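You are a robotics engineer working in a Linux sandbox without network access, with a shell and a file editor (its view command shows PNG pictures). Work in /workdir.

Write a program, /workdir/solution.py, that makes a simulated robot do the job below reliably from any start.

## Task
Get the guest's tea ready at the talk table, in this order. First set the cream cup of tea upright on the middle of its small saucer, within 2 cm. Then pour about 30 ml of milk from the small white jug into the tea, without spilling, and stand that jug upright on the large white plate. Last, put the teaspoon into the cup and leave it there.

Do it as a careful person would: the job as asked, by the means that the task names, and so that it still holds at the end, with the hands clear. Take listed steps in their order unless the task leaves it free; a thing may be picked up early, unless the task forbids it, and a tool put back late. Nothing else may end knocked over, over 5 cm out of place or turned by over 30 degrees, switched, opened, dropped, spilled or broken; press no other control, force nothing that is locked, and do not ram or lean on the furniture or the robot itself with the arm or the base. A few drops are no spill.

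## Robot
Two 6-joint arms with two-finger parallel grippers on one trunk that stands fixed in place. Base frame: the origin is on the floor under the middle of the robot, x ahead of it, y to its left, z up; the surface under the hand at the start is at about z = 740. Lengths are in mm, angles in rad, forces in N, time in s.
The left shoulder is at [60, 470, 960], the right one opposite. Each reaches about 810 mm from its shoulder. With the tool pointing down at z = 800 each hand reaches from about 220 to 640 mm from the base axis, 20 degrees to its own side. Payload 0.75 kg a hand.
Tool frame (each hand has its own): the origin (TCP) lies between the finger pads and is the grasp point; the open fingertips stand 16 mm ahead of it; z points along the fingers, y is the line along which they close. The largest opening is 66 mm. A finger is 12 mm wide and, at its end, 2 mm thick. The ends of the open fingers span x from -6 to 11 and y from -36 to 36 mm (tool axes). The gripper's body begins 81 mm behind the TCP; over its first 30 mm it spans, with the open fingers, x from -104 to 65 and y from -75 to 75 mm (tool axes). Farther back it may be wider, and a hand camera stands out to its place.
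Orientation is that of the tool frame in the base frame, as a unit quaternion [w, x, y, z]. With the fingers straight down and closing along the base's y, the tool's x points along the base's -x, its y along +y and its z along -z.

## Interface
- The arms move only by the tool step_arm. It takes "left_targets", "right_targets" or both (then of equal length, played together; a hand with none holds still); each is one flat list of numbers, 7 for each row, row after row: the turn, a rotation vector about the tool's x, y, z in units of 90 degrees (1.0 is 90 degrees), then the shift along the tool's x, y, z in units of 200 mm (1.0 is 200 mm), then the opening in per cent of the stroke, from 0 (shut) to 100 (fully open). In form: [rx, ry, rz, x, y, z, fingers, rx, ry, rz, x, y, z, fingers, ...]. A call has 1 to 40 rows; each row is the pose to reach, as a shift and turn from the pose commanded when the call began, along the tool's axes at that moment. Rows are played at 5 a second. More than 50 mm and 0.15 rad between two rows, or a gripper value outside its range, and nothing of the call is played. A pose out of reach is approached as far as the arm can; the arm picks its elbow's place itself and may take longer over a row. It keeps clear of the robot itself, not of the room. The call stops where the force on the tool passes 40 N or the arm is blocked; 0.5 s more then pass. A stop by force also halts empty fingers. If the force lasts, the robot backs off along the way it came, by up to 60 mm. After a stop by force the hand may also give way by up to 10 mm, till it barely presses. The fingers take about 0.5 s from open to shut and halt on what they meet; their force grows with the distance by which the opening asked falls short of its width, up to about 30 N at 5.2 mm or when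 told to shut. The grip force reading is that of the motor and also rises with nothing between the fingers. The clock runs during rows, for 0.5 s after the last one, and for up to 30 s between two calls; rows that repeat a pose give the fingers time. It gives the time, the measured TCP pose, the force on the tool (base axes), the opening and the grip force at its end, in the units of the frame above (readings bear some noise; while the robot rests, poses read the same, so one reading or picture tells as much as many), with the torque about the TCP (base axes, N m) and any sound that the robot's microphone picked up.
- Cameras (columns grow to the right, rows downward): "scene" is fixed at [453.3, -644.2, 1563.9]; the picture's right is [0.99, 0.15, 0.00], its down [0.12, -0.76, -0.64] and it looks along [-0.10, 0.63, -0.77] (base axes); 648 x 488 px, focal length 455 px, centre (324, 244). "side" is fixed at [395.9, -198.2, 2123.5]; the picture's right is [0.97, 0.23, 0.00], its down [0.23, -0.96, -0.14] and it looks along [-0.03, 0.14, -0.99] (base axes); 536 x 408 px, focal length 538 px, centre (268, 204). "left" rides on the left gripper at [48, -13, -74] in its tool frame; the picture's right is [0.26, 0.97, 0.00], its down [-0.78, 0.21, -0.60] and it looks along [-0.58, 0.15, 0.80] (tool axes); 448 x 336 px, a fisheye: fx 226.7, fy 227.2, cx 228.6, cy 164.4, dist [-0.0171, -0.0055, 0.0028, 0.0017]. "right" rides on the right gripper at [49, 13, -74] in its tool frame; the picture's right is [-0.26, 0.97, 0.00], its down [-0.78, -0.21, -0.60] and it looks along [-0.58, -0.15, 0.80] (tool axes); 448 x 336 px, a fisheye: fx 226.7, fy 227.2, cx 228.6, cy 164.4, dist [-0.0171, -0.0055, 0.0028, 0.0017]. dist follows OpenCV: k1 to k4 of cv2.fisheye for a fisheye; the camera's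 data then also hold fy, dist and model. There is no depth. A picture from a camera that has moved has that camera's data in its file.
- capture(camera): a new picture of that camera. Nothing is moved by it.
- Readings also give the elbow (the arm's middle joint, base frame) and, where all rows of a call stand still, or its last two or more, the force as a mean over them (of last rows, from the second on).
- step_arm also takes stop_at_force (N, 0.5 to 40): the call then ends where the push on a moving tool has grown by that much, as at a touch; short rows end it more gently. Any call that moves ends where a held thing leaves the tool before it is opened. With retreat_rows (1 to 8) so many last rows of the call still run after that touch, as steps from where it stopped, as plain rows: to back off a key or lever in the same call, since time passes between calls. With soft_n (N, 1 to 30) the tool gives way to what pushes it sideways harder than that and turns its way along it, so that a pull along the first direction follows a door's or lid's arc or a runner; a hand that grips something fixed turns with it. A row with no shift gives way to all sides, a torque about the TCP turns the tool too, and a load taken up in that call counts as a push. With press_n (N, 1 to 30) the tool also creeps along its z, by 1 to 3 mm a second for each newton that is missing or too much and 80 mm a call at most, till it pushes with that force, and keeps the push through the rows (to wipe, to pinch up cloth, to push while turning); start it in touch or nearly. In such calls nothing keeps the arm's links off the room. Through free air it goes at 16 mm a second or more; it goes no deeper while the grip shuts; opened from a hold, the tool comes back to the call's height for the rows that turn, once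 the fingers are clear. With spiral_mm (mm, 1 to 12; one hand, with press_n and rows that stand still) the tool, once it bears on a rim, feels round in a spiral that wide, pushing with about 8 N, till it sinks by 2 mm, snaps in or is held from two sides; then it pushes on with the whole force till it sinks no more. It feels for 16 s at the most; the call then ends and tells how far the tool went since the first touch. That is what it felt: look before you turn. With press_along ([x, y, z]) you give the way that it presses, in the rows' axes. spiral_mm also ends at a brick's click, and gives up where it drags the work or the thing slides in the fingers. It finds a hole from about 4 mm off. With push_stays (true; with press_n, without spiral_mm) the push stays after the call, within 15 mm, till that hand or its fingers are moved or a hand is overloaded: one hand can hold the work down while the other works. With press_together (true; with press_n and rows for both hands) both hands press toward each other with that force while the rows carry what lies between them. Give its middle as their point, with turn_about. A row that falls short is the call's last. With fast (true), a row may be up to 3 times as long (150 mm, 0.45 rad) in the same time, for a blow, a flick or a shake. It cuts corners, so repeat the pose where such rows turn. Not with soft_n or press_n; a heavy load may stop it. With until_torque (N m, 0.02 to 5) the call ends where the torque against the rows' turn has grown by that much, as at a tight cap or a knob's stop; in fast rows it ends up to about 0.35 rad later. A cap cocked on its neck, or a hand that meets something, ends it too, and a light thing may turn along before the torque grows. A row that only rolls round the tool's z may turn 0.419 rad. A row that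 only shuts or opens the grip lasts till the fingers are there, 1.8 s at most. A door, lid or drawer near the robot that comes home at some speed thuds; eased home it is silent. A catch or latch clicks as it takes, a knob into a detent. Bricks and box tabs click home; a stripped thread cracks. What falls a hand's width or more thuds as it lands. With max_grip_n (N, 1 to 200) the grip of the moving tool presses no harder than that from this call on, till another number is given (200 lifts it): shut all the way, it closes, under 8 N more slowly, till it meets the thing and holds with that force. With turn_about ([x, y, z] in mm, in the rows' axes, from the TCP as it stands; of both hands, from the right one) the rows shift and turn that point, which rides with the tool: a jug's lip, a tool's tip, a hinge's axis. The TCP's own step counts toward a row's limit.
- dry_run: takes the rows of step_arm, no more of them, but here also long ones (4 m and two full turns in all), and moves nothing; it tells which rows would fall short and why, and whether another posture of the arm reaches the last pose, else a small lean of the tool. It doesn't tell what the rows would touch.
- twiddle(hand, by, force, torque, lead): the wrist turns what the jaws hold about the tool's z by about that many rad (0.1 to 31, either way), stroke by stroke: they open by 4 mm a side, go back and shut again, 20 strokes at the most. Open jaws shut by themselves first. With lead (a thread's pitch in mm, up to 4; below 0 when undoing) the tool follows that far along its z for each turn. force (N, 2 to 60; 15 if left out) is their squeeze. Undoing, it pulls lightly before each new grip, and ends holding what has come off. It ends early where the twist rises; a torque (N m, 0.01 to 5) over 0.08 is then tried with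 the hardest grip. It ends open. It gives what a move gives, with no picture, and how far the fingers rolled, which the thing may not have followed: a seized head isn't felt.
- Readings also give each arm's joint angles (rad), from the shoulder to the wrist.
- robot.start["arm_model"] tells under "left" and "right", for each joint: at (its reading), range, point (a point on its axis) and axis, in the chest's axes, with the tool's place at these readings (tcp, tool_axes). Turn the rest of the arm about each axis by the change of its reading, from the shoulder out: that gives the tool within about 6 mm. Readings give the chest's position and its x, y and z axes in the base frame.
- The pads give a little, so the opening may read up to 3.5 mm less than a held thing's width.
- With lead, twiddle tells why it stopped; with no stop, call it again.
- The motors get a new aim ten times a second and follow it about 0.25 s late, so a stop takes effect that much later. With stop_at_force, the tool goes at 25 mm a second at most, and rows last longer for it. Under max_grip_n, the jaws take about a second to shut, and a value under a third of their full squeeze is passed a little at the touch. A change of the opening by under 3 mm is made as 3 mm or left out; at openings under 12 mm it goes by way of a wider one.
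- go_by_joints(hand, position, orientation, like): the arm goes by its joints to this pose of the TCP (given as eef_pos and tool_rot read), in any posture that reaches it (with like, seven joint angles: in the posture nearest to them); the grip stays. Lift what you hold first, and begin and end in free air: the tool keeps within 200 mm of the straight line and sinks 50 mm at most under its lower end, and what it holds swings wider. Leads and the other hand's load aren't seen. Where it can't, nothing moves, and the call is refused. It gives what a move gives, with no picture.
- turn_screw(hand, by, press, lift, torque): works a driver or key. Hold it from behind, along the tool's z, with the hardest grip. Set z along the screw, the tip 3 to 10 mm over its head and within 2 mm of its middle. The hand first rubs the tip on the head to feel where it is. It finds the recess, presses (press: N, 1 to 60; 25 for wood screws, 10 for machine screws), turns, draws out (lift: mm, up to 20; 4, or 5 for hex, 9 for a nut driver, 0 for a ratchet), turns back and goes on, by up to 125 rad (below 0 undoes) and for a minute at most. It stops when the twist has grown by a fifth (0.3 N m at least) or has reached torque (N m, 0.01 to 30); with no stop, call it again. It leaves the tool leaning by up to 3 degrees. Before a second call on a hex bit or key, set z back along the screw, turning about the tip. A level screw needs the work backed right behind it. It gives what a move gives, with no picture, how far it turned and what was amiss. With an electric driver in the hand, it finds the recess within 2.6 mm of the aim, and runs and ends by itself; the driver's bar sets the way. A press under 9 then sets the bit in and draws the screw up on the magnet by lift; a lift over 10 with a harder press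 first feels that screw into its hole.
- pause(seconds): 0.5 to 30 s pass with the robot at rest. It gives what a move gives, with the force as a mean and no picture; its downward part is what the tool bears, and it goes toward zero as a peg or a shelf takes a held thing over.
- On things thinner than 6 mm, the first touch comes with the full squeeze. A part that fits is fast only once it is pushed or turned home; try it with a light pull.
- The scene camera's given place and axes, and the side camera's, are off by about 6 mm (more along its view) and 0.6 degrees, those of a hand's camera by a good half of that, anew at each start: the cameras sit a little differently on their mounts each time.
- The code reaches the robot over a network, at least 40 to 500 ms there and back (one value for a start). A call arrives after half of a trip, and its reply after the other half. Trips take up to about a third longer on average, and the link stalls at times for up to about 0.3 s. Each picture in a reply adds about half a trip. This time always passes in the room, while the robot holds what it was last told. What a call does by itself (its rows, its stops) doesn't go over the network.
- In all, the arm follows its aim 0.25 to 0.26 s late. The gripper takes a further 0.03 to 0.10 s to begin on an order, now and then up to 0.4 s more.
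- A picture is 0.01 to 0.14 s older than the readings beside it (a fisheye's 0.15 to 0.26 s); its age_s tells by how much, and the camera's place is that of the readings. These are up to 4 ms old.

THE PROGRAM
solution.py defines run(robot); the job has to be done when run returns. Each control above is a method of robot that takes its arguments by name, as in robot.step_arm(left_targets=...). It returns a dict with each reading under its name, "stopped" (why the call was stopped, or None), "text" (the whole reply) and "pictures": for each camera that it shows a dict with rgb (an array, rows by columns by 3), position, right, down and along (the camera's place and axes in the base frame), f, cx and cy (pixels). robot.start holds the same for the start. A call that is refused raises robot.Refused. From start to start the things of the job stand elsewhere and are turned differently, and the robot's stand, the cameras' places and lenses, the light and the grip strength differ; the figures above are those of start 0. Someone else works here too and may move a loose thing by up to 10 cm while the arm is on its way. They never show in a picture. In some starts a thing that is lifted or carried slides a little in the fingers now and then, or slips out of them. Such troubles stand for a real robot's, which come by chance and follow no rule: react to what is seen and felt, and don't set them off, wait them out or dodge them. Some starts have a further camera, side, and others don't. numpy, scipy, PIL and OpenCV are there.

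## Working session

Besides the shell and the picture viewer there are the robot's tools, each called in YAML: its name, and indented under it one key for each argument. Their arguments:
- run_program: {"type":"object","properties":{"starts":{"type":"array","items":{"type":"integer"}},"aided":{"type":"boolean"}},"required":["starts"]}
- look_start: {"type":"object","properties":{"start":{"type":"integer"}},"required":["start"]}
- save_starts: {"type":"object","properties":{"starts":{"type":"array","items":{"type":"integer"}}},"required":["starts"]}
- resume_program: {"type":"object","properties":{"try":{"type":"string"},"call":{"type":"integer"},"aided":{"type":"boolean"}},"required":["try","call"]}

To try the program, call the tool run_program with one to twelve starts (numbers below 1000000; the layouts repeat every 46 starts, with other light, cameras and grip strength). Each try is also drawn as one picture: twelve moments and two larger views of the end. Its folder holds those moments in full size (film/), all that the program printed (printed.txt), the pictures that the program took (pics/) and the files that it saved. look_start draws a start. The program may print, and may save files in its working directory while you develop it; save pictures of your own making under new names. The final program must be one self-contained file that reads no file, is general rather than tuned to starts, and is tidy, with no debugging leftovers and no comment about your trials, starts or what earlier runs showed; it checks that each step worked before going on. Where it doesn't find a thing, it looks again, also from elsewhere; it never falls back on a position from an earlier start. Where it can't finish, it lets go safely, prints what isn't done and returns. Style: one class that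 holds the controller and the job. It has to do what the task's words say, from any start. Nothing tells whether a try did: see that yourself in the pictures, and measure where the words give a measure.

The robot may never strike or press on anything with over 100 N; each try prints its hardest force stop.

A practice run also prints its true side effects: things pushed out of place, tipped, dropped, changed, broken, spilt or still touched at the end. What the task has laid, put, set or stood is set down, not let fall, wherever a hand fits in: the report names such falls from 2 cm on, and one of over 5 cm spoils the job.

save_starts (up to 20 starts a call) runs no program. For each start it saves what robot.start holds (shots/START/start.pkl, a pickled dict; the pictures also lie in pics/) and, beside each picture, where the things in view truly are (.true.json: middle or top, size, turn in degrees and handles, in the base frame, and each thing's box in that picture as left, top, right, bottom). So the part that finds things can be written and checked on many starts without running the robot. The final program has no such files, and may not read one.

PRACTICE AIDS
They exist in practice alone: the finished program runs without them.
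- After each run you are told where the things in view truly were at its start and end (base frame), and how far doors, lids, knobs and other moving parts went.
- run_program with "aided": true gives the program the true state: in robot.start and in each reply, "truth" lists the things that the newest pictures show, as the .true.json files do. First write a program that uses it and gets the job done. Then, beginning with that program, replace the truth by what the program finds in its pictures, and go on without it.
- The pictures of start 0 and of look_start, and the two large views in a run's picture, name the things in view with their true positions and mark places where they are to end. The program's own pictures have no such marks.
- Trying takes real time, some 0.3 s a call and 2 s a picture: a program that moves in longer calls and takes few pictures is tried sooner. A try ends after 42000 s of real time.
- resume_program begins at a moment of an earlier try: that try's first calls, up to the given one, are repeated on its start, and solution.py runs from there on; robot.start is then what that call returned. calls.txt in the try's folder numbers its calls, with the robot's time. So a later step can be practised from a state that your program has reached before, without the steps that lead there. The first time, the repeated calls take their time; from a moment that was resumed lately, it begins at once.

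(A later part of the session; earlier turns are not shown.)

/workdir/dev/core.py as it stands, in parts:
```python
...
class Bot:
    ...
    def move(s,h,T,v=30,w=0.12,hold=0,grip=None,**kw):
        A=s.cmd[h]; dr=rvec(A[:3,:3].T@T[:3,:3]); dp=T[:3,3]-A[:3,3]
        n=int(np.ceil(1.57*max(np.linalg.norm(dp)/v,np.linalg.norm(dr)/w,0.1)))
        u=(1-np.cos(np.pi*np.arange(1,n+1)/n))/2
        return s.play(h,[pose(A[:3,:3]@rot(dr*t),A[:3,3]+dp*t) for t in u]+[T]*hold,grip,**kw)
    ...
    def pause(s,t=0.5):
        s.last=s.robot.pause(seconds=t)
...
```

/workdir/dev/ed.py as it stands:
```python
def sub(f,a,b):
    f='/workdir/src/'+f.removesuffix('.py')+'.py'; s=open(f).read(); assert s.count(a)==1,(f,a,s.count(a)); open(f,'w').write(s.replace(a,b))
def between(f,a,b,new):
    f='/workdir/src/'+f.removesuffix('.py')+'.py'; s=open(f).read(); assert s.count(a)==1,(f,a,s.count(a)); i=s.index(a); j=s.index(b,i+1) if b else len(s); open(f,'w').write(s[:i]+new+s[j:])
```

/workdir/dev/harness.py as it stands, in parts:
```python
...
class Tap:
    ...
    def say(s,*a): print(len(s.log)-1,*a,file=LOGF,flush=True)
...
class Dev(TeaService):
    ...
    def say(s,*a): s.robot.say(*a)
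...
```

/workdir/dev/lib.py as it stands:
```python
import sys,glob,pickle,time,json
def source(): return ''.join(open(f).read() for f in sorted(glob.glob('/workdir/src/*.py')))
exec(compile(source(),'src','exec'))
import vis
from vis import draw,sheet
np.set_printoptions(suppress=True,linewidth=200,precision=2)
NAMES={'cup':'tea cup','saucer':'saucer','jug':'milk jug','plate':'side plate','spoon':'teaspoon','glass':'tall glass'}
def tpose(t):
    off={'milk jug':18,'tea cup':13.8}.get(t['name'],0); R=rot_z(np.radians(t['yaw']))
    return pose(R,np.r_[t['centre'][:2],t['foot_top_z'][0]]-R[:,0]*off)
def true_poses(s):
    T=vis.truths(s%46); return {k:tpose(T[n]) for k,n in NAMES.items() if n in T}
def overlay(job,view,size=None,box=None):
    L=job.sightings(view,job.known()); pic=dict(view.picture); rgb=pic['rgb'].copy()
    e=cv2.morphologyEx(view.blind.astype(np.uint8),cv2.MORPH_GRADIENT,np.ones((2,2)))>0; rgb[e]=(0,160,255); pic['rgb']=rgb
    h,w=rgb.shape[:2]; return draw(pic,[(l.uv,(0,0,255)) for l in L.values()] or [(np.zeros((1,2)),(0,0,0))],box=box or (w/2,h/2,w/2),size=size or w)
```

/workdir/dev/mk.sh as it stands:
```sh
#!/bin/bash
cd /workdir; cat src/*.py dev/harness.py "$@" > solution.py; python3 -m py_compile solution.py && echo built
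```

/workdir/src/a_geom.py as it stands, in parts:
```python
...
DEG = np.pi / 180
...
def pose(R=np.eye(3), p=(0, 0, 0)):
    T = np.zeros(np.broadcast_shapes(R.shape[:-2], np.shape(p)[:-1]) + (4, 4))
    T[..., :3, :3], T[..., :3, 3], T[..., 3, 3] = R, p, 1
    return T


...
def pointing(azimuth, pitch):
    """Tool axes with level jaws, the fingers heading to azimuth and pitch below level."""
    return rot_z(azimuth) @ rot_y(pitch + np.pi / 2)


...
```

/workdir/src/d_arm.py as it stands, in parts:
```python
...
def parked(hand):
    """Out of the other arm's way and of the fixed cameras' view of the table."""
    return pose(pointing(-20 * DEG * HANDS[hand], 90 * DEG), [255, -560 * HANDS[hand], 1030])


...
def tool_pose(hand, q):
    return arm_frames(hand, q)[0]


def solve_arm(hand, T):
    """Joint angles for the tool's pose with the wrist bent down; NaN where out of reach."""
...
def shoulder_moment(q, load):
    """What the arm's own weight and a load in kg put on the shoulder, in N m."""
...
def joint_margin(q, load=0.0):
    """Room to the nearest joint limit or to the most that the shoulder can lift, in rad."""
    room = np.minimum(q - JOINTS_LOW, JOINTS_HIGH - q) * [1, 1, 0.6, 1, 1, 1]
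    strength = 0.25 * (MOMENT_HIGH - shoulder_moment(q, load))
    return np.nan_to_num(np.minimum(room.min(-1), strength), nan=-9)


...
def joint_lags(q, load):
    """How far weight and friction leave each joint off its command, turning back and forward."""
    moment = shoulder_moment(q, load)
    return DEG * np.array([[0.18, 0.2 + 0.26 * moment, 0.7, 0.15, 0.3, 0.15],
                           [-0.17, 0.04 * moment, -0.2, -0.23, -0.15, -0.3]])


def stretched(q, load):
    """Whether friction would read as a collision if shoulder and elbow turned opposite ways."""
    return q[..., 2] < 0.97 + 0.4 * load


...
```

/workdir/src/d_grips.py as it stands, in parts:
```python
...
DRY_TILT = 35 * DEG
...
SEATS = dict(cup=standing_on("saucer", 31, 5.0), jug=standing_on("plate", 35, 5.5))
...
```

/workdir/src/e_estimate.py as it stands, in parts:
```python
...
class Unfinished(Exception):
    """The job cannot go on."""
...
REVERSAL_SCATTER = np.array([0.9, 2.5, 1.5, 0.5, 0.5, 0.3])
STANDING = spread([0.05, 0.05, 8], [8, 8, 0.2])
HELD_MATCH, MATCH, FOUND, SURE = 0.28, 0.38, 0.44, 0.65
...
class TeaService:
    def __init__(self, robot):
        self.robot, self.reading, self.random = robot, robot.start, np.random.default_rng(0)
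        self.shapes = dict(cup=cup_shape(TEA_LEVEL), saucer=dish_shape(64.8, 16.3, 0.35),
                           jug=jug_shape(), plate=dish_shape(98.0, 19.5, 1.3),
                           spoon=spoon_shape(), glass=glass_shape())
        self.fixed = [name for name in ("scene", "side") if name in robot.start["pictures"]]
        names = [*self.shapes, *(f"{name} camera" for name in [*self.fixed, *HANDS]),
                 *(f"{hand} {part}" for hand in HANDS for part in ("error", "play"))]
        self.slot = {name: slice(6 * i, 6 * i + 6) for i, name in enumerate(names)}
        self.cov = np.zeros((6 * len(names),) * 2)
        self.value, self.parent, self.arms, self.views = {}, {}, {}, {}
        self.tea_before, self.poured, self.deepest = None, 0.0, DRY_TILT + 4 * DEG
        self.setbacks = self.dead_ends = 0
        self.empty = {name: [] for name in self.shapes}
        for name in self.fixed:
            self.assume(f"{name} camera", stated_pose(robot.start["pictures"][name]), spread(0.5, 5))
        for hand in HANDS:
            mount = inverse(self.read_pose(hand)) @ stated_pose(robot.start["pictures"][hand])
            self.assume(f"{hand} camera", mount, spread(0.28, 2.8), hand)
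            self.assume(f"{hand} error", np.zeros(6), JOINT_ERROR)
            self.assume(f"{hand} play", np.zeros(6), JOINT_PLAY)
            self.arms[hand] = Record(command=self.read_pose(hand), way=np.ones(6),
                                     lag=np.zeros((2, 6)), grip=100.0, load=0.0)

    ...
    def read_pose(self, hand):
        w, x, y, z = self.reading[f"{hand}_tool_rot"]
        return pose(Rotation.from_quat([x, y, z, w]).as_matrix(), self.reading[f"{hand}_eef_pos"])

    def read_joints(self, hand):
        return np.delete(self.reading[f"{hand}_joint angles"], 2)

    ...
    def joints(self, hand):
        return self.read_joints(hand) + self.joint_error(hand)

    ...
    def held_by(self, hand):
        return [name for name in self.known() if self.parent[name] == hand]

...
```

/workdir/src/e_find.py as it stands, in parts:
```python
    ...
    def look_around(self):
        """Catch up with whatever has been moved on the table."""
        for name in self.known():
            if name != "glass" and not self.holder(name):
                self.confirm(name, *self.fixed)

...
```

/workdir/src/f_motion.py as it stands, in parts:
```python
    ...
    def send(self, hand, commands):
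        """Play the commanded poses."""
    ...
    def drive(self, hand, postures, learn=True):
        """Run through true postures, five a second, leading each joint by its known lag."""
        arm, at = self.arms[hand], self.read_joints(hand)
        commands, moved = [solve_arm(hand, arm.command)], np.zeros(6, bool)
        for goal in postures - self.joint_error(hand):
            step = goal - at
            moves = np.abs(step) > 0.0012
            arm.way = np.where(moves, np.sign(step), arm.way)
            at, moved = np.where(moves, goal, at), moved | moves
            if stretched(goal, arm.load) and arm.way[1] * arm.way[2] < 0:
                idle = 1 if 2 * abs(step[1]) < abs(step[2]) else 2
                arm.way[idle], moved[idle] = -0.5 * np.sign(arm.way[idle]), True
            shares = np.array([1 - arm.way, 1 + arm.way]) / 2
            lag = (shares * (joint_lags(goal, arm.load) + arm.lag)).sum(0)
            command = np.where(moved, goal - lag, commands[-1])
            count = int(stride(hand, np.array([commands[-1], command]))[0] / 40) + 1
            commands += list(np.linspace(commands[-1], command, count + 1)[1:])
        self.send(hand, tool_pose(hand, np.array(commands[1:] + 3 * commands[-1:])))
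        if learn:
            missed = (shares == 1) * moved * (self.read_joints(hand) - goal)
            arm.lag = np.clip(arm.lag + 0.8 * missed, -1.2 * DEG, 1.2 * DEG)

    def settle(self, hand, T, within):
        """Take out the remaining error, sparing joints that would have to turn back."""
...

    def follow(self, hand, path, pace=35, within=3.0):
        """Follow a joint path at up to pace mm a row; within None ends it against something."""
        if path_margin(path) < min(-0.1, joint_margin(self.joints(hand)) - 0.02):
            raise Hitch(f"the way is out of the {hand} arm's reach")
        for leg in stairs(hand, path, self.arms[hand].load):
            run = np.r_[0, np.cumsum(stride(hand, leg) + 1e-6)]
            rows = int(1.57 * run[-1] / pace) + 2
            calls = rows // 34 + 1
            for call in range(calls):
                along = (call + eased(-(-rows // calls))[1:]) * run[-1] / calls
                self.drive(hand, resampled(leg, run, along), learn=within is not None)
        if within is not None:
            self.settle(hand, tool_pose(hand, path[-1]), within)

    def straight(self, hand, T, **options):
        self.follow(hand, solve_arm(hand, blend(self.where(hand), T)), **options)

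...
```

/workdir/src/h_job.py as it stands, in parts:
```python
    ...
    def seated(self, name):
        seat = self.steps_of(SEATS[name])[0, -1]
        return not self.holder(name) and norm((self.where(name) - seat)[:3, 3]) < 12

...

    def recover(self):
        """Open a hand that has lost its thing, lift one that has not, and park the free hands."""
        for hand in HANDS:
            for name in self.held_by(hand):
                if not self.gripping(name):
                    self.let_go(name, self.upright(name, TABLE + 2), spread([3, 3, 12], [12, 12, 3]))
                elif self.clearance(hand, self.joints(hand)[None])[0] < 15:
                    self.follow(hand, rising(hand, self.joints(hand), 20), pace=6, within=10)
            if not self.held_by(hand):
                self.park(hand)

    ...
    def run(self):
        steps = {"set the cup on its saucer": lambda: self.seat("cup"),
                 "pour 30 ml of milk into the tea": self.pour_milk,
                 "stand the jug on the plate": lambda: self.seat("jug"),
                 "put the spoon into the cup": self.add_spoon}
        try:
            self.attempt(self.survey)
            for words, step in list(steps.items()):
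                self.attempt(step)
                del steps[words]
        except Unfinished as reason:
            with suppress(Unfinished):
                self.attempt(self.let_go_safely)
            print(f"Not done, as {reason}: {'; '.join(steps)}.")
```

```bash
cd /workdir; export OMP_NUM_THREADS=1
cat > dev/x10.py <<'E'

def experiment(j):
    out=[]
    for hand,T in (('left',pose(pointing(-0.9,1.0),[520,-20,1000])),('left',pose(pointing(-0.9,1.3),[380,150,1000])),('right',pose(pointing(0.6,0.8),[560,-150,1020]))):
        if hand=='right': j.follow('left',np.linspace(j.joints('left'),solve_arm('left',parked('left')),10),within=25)
        else: j.follow('right',np.linspace(j.joints('right'),solve_arm('right',parked('right')),10),within=25)
        j.follow(hand,np.linspace(j.joints(hand),solve_arm(hand,T),10),within=25)
        for w in (-0.6,0.7,-0.3,0.5,0,0.3,0.9):
            q=solve_arm(hand,j.read_pose(hand)); lag=np.array([1-w,1+w])/2@joint_lags(q,0)
            j.send(hand,tool_pose(hand,np.array([q-lag]*2)))
            j.reading=j.robot.pause(seconds=0.5); q0=solve_arm(hand,j.read_pose(hand)); p0=j.read_pose(hand)[:3,3]
            j.reading=j.robot.pause(seconds=8); q1=solve_arm(hand,j.read_pose(hand))
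            j.say(hand,f'm{shoulder_moment(q,0):.1f} w{w}',np.array2string((q0-q)/DEG,precision=2),np.array2string((q1-q0)/DEG,precision=2),j.read_pose(hand)[:3,3]-p0)
E
dev/mk.sh dev/x10.py
```

```text
built
```

run_program:
  starts: [0]
  aided: true

```text
start 0: the program ran to its end; ended at 6 s after 1 calls; force stops 0; side effects: none; picture: runs/024_start0/film.png
truly, at the start (base frame, mm): tea cup middle [474.0, 136.0, 777.0], turned -90.0 degrees; saucer middle [475.0, -15.0, 751.0], turned 10.0 degrees; milk jug middle [550.0, -186.0, 790.0], turned 90.0 degrees; side plate middle [303.0, -314.0, 750.0], turned -90.0 degrees; teaspoon middle [254.0, -26.0, 747.0], turned 145.0 degrees; mist colour leaf middle [450.0, 328.0, 742.0], turned to 0.0 degrees (shut 0.0, open 360.0); dove colour leaf middle [436.0, 338.0, 742.0], turned to 0.0 degrees (shut 0.0, open 360.0); salt colour leaf middle [466.0, 323.0, 742.0], turned to 0.0 degrees (shut 0.0, open 360.0); paper colour leaf middle [424.0, 351.0, 743.0], turned to 0.0 degrees (shut 0.0, open 360.0); cloud colour leaf middle [484.0, 322.0, 741.0], turned to 0.0 degrees (shut 0.0, open 360.0); cool whites fan deck cover middle [417.0, 368.0, 743.0], turned to 0.0 degrees (shut 0.0, open 360.0); cool whites fan deck middle [417.0, 368.0, 743.0], turned -165.0 degrees; frost colour leaf middle [500.0, 326.0, 741.0], turned to -0.0 degrees (shut 0.0, open 360.0); tall glass middle [646.0, -136.0, 815.0], turned -90.0 degrees; snow colour leaf middle [515.0, 335.0, 741.0], turned to -0.0 degrees (shut 0.0, open 360.0); salt colour leaf middle [307.0, 414.0, 747.0], turned to 0.0 degrees (shut 0.0, open 360.0)
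truly, at the end (base frame, mm): tea cup middle [474.0, 136.0, 777.0], turned -90.0 degrees; saucer middle [475.0, -15.0, 751.0], turned 10.0 degrees; milk jug middle [550.0, -186.0, 790.0], turned 90.0 degrees; side plate middle [303.0, -314.0, 750.0], turned -90.0 degrees; teaspoon middle [254.0, -26.0, 747.0], turned 145.0 degrees; paint pot lid middle [461.0, -681.0, 969.0], turned -96.0 degrees; paint pot lid middle [413.0, -757.0, 969.0], turned -110.0 degrees; paint pot middle [461.0, -681.0, 937.0], turned -96.0 degrees; paint pot middle [413.0, -757.0, 937.0], turned -110.0 degrees; flyer middle [273.0, -563.0, 760.0], its own corners [[222.0, -457.0, 760.0], [219.0, -667.0, 760.0], [324.0, -669.0, 760.0], [327.0, -459.0, 760.0]], 100% lying open; flyer middle [285.0, -566.0, 760.0], its own corners [[230.0, -462.0, 760.0], [235.0, -672.0, 760.0], [340.0, -670.0, 760.0], [335.0, -460.0, 760.0]], 100% lying open; paint pot lid middle [436.0, -722.0, 889.0], turned -109.0 degrees; paint pot lid middle [479.0, -651.0, 889.0], turned -92.0 degrees; banded flyer bundle middle [267.0, -562.0, 750.0], turned -90.0 degrees; paint pot lid middle [390.0, -793.0, 889.0], turned -98.0 degrees; paint pot middle [436.0, -722.0, 858.0], turned -109.0 degrees
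truly, parts that move: mist colour leaf turns from 0 (shut) to 360 (open) degrees: 0 at the start, 0 to 0 on the way, 0 at the end; dove colour leaf turns from 0 (shut) to 360 (open) degrees: 0 at the start, 0 to 0 on the way, 0 at the end; salt colour leaf turns from 0 (shut) to 360 (open) degrees: 0 at the start, 0 to 0 on the way, 0 at the end; paper colour leaf turns from 0 (shut) to 360 (open) degrees: 0 at the start, 0 to 0 on the way, 0 at the end; cloud colour leaf turns from 0 (shut) to 360 (open) degrees: 0 at the start, 0 to 0 on the way, 0 at the end; cool whites fan deck cover turns from 0 (shut) to 360 (open) degrees: 0 at the start, 0 to 0 on the way, 0 at the end; frost colour leaf turns from 0 (shut) to 360 (open) degrees: -0 at the start, -0 to -0 on the way, -0 at the end; snow colour leaf turns from 0 (shut) to 360 (open) degrees: -0 at the start, -0 to -0 on the way, -0 at the end
Traceback (most recent call last):
  File "solution.py", line 1827, in run
    try: globals().get('experiment',Dev.run)(j); print(f'poured {j.poured:.1f} real {time.time()-t:.0f}s cpu {time.process_time():.0f}s')
         ~~~~~~~~~~~~~~~~~~~~~~~~~~~~~~~~~~~^^^
  File "solution.py", line 1836, in experiment
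    j.follow(hand,np.linspace(j.joints(hand),solve_arm(hand,T),10),within=25)
    ~~~~~~~~^^^^^^^^^^^^^^^^^^^^^^^^^^^^^^^^^^^^^^^^^^^^^^^^^^^^^^^^^^^^^^^^^
  File "solution.py", line 1239, in follow
    raise Hitch(f"the way is out of the {hand} arm's reach")
<run_path>.Hitch: the way is out of the left arm's reach
```

```bash
cd /workdir; cat runs/024_start0/trace.txt
```

```text
(no output)
```

```bash
cd /workdir; export OMP_NUM_THREADS=1; cat > dev/x10.py <<'E'

def experiment(j):
    j.follow('right',np.linspace(j.joints('right'),solve_arm('right',parked('right')),10),within=25)
    for T in (pose(pointing(-0.9,0.8),[500,-20,960]),pose(pointing(-0.9,1.3),[380,150,950])):
        hand='left'
        j.follow(hand,np.linspace(j.joints(hand),solve_arm(hand,T),10),within=25)
        for w in (-0.6,0.7,-0.3,0.5,0,0.3,0.9):
            q=solve_arm(hand,j.read_pose(hand)); lag=np.array([1-w,1+w])/2@joint_lags(q,0)
            j.send(hand,tool_pose(hand,np.array([q-lag]*2)))
            j.reading=j.robot.pause(seconds=0.5); q0=solve_arm(hand,j.read_pose(hand)); p0=j.read_pose(hand)[:3,3]
            j.reading=j.robot.pause(seconds=8); q1=solve_arm(hand,j.read_pose(hand))
            j.say(hand,f'm{shoulder_moment(q,0):.1f} w{w}',np.array2string((q0-q)/DEG,precision=2),np.array2string((q1-q0)/DEG,precision=2),j.read_pose(hand)[:3,3]-p0)
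E
dev/mk.sh dev/x10.py; cd dev; python - <<'E'
from lib import *
for T in (pose(pointing(-0.9,0.8),[500,-20,960]),pose(pointing(-0.9,1.3),[380,150,950])):
    q=solve_arm('left',T); print(q,joint_margin(q),shoulder_moment(q,0))
E
```

```text
built
[ 0.82  0.64  1.15  0.1   0.59 -0.14] 0.21948094817129354 9.37091868672076
[ 0.77  0.19  1.72  0.04  0.96 -0.15] 0.5624617673510952 6.508921194898032
```

run_program:
  starts: [0]
  aided: true

```text
start 0: the program ran to its end; ended at 167 s after 45 calls; force stops 0; side effects: none; picture: runs/025_start0/film.png
truly, at the start (base frame, mm): tea cup middle [474.0, 136.0, 777.0], turned -90.0 degrees; saucer middle [475.0, -15.0, 751.0], turned 10.0 degrees; milk jug middle [550.0, -186.0, 790.0], turned 90.0 degrees; side plate middle [303.0, -314.0, 750.0], turned -90.0 degrees; teaspoon middle [254.0, -26.0, 747.0], turned 145.0 degrees; mist colour leaf middle [450.0, 328.0, 742.0], turned to 0.0 degrees (shut 0.0, open 360.0); dove colour leaf middle [436.0, 338.0, 742.0], turned to 0.0 degrees (shut 0.0, open 360.0); salt colour leaf middle [466.0, 323.0, 742.0], turned to 0.0 degrees (shut 0.0, open 360.0); paper colour leaf middle [424.0, 351.0, 743.0], turned to 0.0 degrees (shut 0.0, open 360.0); cloud colour leaf middle [484.0, 322.0, 741.0], turned to 0.0 degrees (shut 0.0, open 360.0); cool whites fan deck cover middle [417.0, 368.0, 743.0], turned to 0.0 degrees (shut 0.0, open 360.0); cool whites fan deck middle [417.0, 368.0, 743.0], turned -165.0 degrees; frost colour leaf middle [500.0, 326.0, 741.0], turned to -0.0 degrees (shut 0.0, open 360.0); tall glass middle [646.0, -136.0, 815.0], turned -90.0 degrees; snow colour leaf middle [515.0, 335.0, 741.0], turned to -0.0 degrees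 (shut 0.0, open 360.0); salt colour leaf middle [307.0, 414.0, 747.0], turned to 0.0 degrees (shut 0.0, open 360.0)
truly, at the end (base frame, mm): tea cup middle [474.0, 136.0, 777.0], turned -90.0 degrees; saucer middle [475.0, -15.0, 751.0], turned 10.0 degrees; milk jug middle [550.0, -186.0, 790.0], turned 90.0 degrees; side plate middle [303.0, -314.0, 750.0], turned -90.0 degrees; teaspoon middle [254.0, -26.0, 747.0], turned 145.0 degrees; paint pot lid middle [461.0, -681.0, 969.0], turned -96.0 degrees; paint pot lid middle [413.0, -757.0, 969.0], turned -110.0 degrees; paint pot middle [461.0, -681.0, 937.0], turned -96.0 degrees; flyer middle [273.0, -563.0, 760.0], its own corners [[222.0, -457.0, 760.0], [219.0, -667.0, 760.0], [324.0, -669.0, 760.0], [327.0, -459.0, 760.0]], 100% lying open; paint pot middle [413.0, -757.0, 937.0], turned -110.0 degrees; flyer middle [285.0, -566.0, 760.0], its own corners [[230.0, -462.0, 760.0], [235.0, -672.0, 760.0], [340.0, -670.0, 760.0], [335.0, -460.0, 760.0]], 100% lying open; paint pot lid middle [436.0, -722.0, 889.0], turned -109.0 degrees; paint pot lid middle [479.0, -651.0, 889.0], turned -92.0 degrees; banded flyer bundle middle [267.0, -562.0, 750.0], turned -90.0 degrees; mist colour leaf middle [450.0, 328.0, 742.0], turned to 0.0 degrees (shut 0.0, open 360.0); salt colour leaf middle [466.0, 323.0, 742.0], turned to 0.0 degrees (shut 0.0, open 360.0)
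truly, parts that move: mist colour leaf turns from 0 (shut) to 360 (open) degrees: 0 at the start, 0 to 0 on the way, 0 at the end; dove colour leaf turns from 0 (shut) to 360 (open) degrees: 0 at the start, 0 to 0 on the way, 0 at the end; salt colour leaf turns from 0 (shut) to 360 (open) degrees: 0 at the start, 0 to 0 on the way, 0 at the end; paper colour leaf turns from 0 (shut) to 360 (open) degrees: 0 at the start, 0 to 0 on the way, 0 at the end; cloud colour leaf turns from 0 (shut) to 360 (open) degrees: 0 at the start, 0 to 0 on the way, 0 at the end; cool whites fan deck cover turns from 0 (shut) to 360 (open) degrees: 0 at the start, 0 to 0 on the way, 0 at the end; frost colour leaf turns from 0 (shut) to 360 (open) degrees: -0 at the start, -0 to -0 on the way, -0 at the end; snow colour leaf turns from 0 (shut) to 360 (open) degrees: -0 at the start, -0 to -0 on the way, -0 at the end
poured 0.0 real 107s cpu 1s
```

```bash
cd /workdir; cat runs/025_start0/trace.txt
```

```text
5 left m9.3 w-0.6 [-0.22 -0.03 -0.62  0.21  0.16 -0.42] [ 0.01 -0.25 -0.38 -0.11  0.15  0.05] [ 0.6 -0.5  5.4]
8 left m9.3 w0.7 [-0.02 -0.09  0.11  0.43  0.1  -0.15] [ 0.01 -0.11  0.02 -0.08 -0.01  0.06] [0.  0.1 1.1]
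11 left m9.3 w-0.3 [-0.02 -0.01 -0.24  0.22  0.32 -0.12] [-0.04 -0.23 -0.3  -0.11 -0.1   0.04] [ 1.3 -0.3  5.2]
14 left m9.3 w0.5 [-0.03  0.02 -0.2   0.25  0.39 -0.08] [ 0.02 -0.24  0.18  0.01 -0.23  0.05] [-0.2  0.   2. ]
17 left m9.3 w0 [ 0.01 -0.01 -0.3  -0.05  0.44  0.13] [-0.07 -0.19 -0.17  0.35 -0.02 -0.08] [ 0.4 -0.3  3.6]
20 left m9.3 w0.3 [-0.02  0.06 -0.26  0.67  0.29 -0.2 ] [-0.03 -0.14  0.04  0.12 -0.09 -0.04] [0.1 0.1 1.6]
23 left m9.3 w0.9 [ 0.04 -0.03  0.1  -0.09  0.03  0.26] [ 0.04 -0.05  0.02  0.06  0.16 -0.09] [-0.8 -0.1  0.1]
27 left m6.5 w-0.6 [-0.19 -0.39 -0.11  0.09  0.14 -0.37] [-0.1  -0.24 -0.28  0.11  0.02 -0.03] [ 1.3 -0.6  3.6]
30 left m6.4 w0.7 [ 0.    0.01 -0.14  0.38  0.39 -0.16] [-0.1  -0.14  0.16  0.14 -0.05 -0.  ] [-0.2  0.7  0.2]
33 left m6.4 w-0.3 [-0.14 -0.04 -0.14  0.25  0.01 -0.15] [-0.11 -0.26 -0.12  0.19 -0.02 -0.23] [ 0.7 -0.2  2.8]
36 left m6.4 w0.5 [-0.06 -0.02  0.08  0.43 -0.04 -0.09] [-0.03 -0.2   0.15  0.01  0.05 -0.04] [-0.5  0.8  0.6]
39 left m6.4 w0 [ 0.02 -0.13  0.14 -0.06 -0.13  0.15] [-0.05 -0.16 -0.02  0.1   0.05 -0.09] [0.  0.1 1.4]
42 left m6.3 w0.3 [-0.06 -0.02 -0.06  0.45  0.1  -0.25] [-0.02 -0.16  0.08 -0.05 -0.04  0.11] [0.  0.4 0.8]
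45 left m6.3 w0.9 [ 0.01 -0.07  0.24  0.42 -0.16 -0.08] [-0.06 -0.04  0.19  0.05 -0.02 -0.04] [-0.4  0.8 -0.8]
```

```bash
cd /workdir; export OMP_NUM_THREADS=1; cat > /tmp/e.py <<'E'
import sys; sys.path.insert(0,'dev')
from ed import *
sub('f_motion','''    def follow(self, hand, path''','''    def relax(self, hand):
        """Command no more than bears the arm's weight, so that it does not creep on at rest."""
        arm, q = self.arms[hand], self.read_joints(hand)
        arm.way = BALANCED
        command = q - (lag_shares(arm.way) * joint_lags(q, arm.load)).sum(0)
        self.send(hand, tool_pose(hand, np.linspace(solve_arm(hand, arm.command), command, 3)[1:]))

    def follow(self, hand, path''')
sub('f_motion','''            self.settle(hand, tool_pose(hand, path[-1]), within)
''','''            self.settle(hand, tool_pose(hand, path[-1]), within)
            if self.held_by(hand):
                self.relax(hand)
''')
sub('f_motion','shares = np.array([1 - arm.way, 1 + arm.way]) / 2','shares = lag_shares(arm.way)')
sub('d_arm','''def stretched(q, load):''','''def lag_shares(way):
    """Weights of the two lags for joints that last turned this way, from -1 to 1."""
    return np.array([1 - way, 1 + way]) / 2


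def stretched(q, load):''')
sub('e_estimate','''STANDING = ''','''BALANCED = np.array([0, 0.75, 0.45, 0, 0, 0])
STANDING = ''')
sub('e_estimate','None, 0.0, DRY_TILT + 4 * DEG','None, 0.0, DRY_TILT + 12 * DEG')
sub('h_job','''    def recover(self):''','''    def check_seats(self):
        self.look_around()
        for name, goal in SEATS.items():
            if not self.seated(name):
                raise Unfinished(f"the {name} is no longer on its {goal.on}")

    def recover(self):''')
sub('h_job','''"put the spoon into the cup": self.add_spoon}''','''"put the spoon into the cup": self.add_spoon,
                 "leave all in its place": self.check_seats}''')
E
python /tmp/e.py; dev/mk.sh; cat dev/dry.py | head -70; cat dev/sum.py
```

```text
built
from lib import *
# kinematic dry run of the whole job: ideal perception, sagging grips, optional moved thing
class Dry(TeaService):
    def __init__(j,s,seed):
        r=pickle.load(open(f'/workdir/shots/{s}/start.pkl','rb')); super().__init__(Record(start=r)); j.reading=dict(r); TP=true_poses(s); j.log=[]; j.rows=0; j.minclear=99; j.rng=g=np.random.default_rng(seed+1000*s); j.top=0
        if 'glass' not in TP: TP['glass']=j.candidates(make_view('scene',r['pictures']['scene']),'glass',(600,-250),(800,-30),TABLE)[0][1]
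        for n,T in TP.items(): j.assume(n,T,STANDING)
        j.slides=2*(seed>=100)
        if seed%100:
            n=list(NAMES)[g.integers(5)]
            for _ in range(200):
                T=nudged(TP[n],np.r_[0,0,g.uniform(-.4,.4),g.uniform(30,100)*level(g.uniform(0,6.3))]); P=apply(T,skin(j.shapes[n])); P[:,2]=TABLE+15
                if min(gap_to(j.shapes[o],TP[o],P).min() for o in TP if o!=n)>15 and P[:,0].min()>215 and norm(T[:2,3])<max(640,norm(TP[n][:2,3])): j.assume(n,T,STANDING); j.log.append(f'[{n}->{T[0,3]:.0f},{T[1,3]:.0f}]'); break
    def survey(j):
        for h in HANDS: j.park(h)
    def drive(j,h,P,learn=True):
        assert np.isfinite(P).all(); j.rows+=len(P)+5; j.calls=getattr(j,'calls',0)+1; j.minq=min(getattr(j,'minq',9),P[:,2].min()); j.mom=max(getattr(j,'mom',0),shoulder_moment(P,j.arms[h].load).max()); j.reading[h+'_joint angles']=np.insert(P[-1],2,0); j.views.clear()
        for n in j.held_by(h):
            if n!='spoon': T=tool_pose(h,P)@j.value[n]; j.top=max(j.top,T[tilt_of(T)<.15,2,3].max(initial=0)-TABLE)
    def set_grip(j,h,w): j.reading[h+'_grip_width']=max(w,5); j.rows+=6
    def look(j,c,after=0): return Record(match={k:.7 for k in j.shapes})
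    def confirm(j,*a): return True
    def check_hold(j,n):
        if j.slides and n!='spoon' and j.rng.random()<.15 and j.where(n)[2,3]>TABLE+20:
            j.slides-=1; T=j.where(n); d=j.rng.uniform(6,15); j.value[n]=inverse(j.where(j.holder(n)))@T@pose(p=[0,0,-d]); j.log.append(f'slide{d:.0f}')
    def put_aside(j,n): p=j.where(n)[:2,3]; super().put_aside(n); j.log.append(f'aside{norm(j.where(n)[:2,3]-p):.0f}')
    def pick(j,n,p):
        z=p.grasp[:3,2]; j.log.append(f'{n}:{p.hand[0]}{np.arcsin(-z[2])/DEG:.0f}'); super().pick(n,p)
        if n!='spoon':
            T=j.where(n); G=j.where(p.hand); c=G[:3,3]; ax=unit(np.cross(T[:3,3]-c,-UP)); R=rot(ax*j.rng.uniform(3,7)*DEG+UP*j.rng.normal(0,4)*DEG); j.value[n]=inverse(G)@pose(R,c-R@c)@T
    def pour_watched(j,steps,w):
        e=j.where(w+' camera')[:3,3]-j.where('cup')[:3,3]-80*UP; h=j.holder('jug'); j.log.append(f'watch{norm(e):.0f}/{np.arcsin(unit(e)[2])/DEG:.0f} m{path_margin(solve_arm(h,steps@inverse(j.value["jug"]))):.2f} side{wrap(heading(steps[-1,:3,0])-heading(e))/DEG:.0f}')
        for t in(45,55,66,35): j.tilt_jug(steps,t*DEG,12)
        j.poured=30
    def attempt(j,step):
        def f():
            try: return step()
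            except Hitch as e: j.log.append(f'HITCH({e})'); raise
        return super().attempt(f)
if __name__=='__main__':
    import io,contextlib
    for seed in eval(sys.argv[2]) if len(sys.argv)>2 else [0]:
      for s in eval(sys.argv[1]):
        j=Dry(s,seed); t=time.time(); o=io.StringIO()
        with contextlib.redirect_stdout(o): j.run()
        print(s,seed,' '.join(j.log),f'top{j.top:.0f} q{j.minq:.2f} M{j.mom:.1f} n{j.calls} {j.rows/5:.0f}s cpu{time.time()-t:.0f}',o.getvalue().strip()[:70],flush=True)
import sys,glob,re
for run in sys.argv[1:]:
  for d in sorted(glob.glob('/workdir/runs/'+run+'*')):
    o=[]
    for l in open(d+'/trace.txt'):
        w=l.split()
        if w[1]=='PICK': o.append(f'{w[0]}:{w[2]}-{w[3][0]}{w[6][5:]}')
        elif w[1]=='TEA': o.append(f'{float(w[3][2:]):.0f}')
        elif w[1]=='DOSE': o.append('@'+w[2])
        elif w[1] in('HITCH',): o.append('!'+w[0]+' '+('slipout' if 'left the tool' in l else ' '.join(w[2:9])))
        elif w[1] in('FORGET','VANTAGE','SOUND','REACH','ASIDE'): o.append(w[0]+w[1][:4].lower())
        elif w[1]=='FOUND' and int(w[0])>6: m=re.search(r'\] (cup|jug|saucer|plate|spoon|glass) ',l); o.append(f'{w[0]}found-{m and m[1]}')
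    print(d[14:],' '.join(o))
```

```bash
cd /workdir; export OMP_NUM_THREADS=1; sed -i 's/^    def set_grip(j,h,w)/    def relax(j,h): pass\n    def set_grip(j,h,w)/' dev/dry.py; cd dev; python dry.py "[2]" "[0]"; cd ..
```

```text
2 0 cup:l70 jug:r80 watch250/25 m0.10 side55 spoon:l90 top50 q0.82 M12.2 n86 302s cpu16 
```

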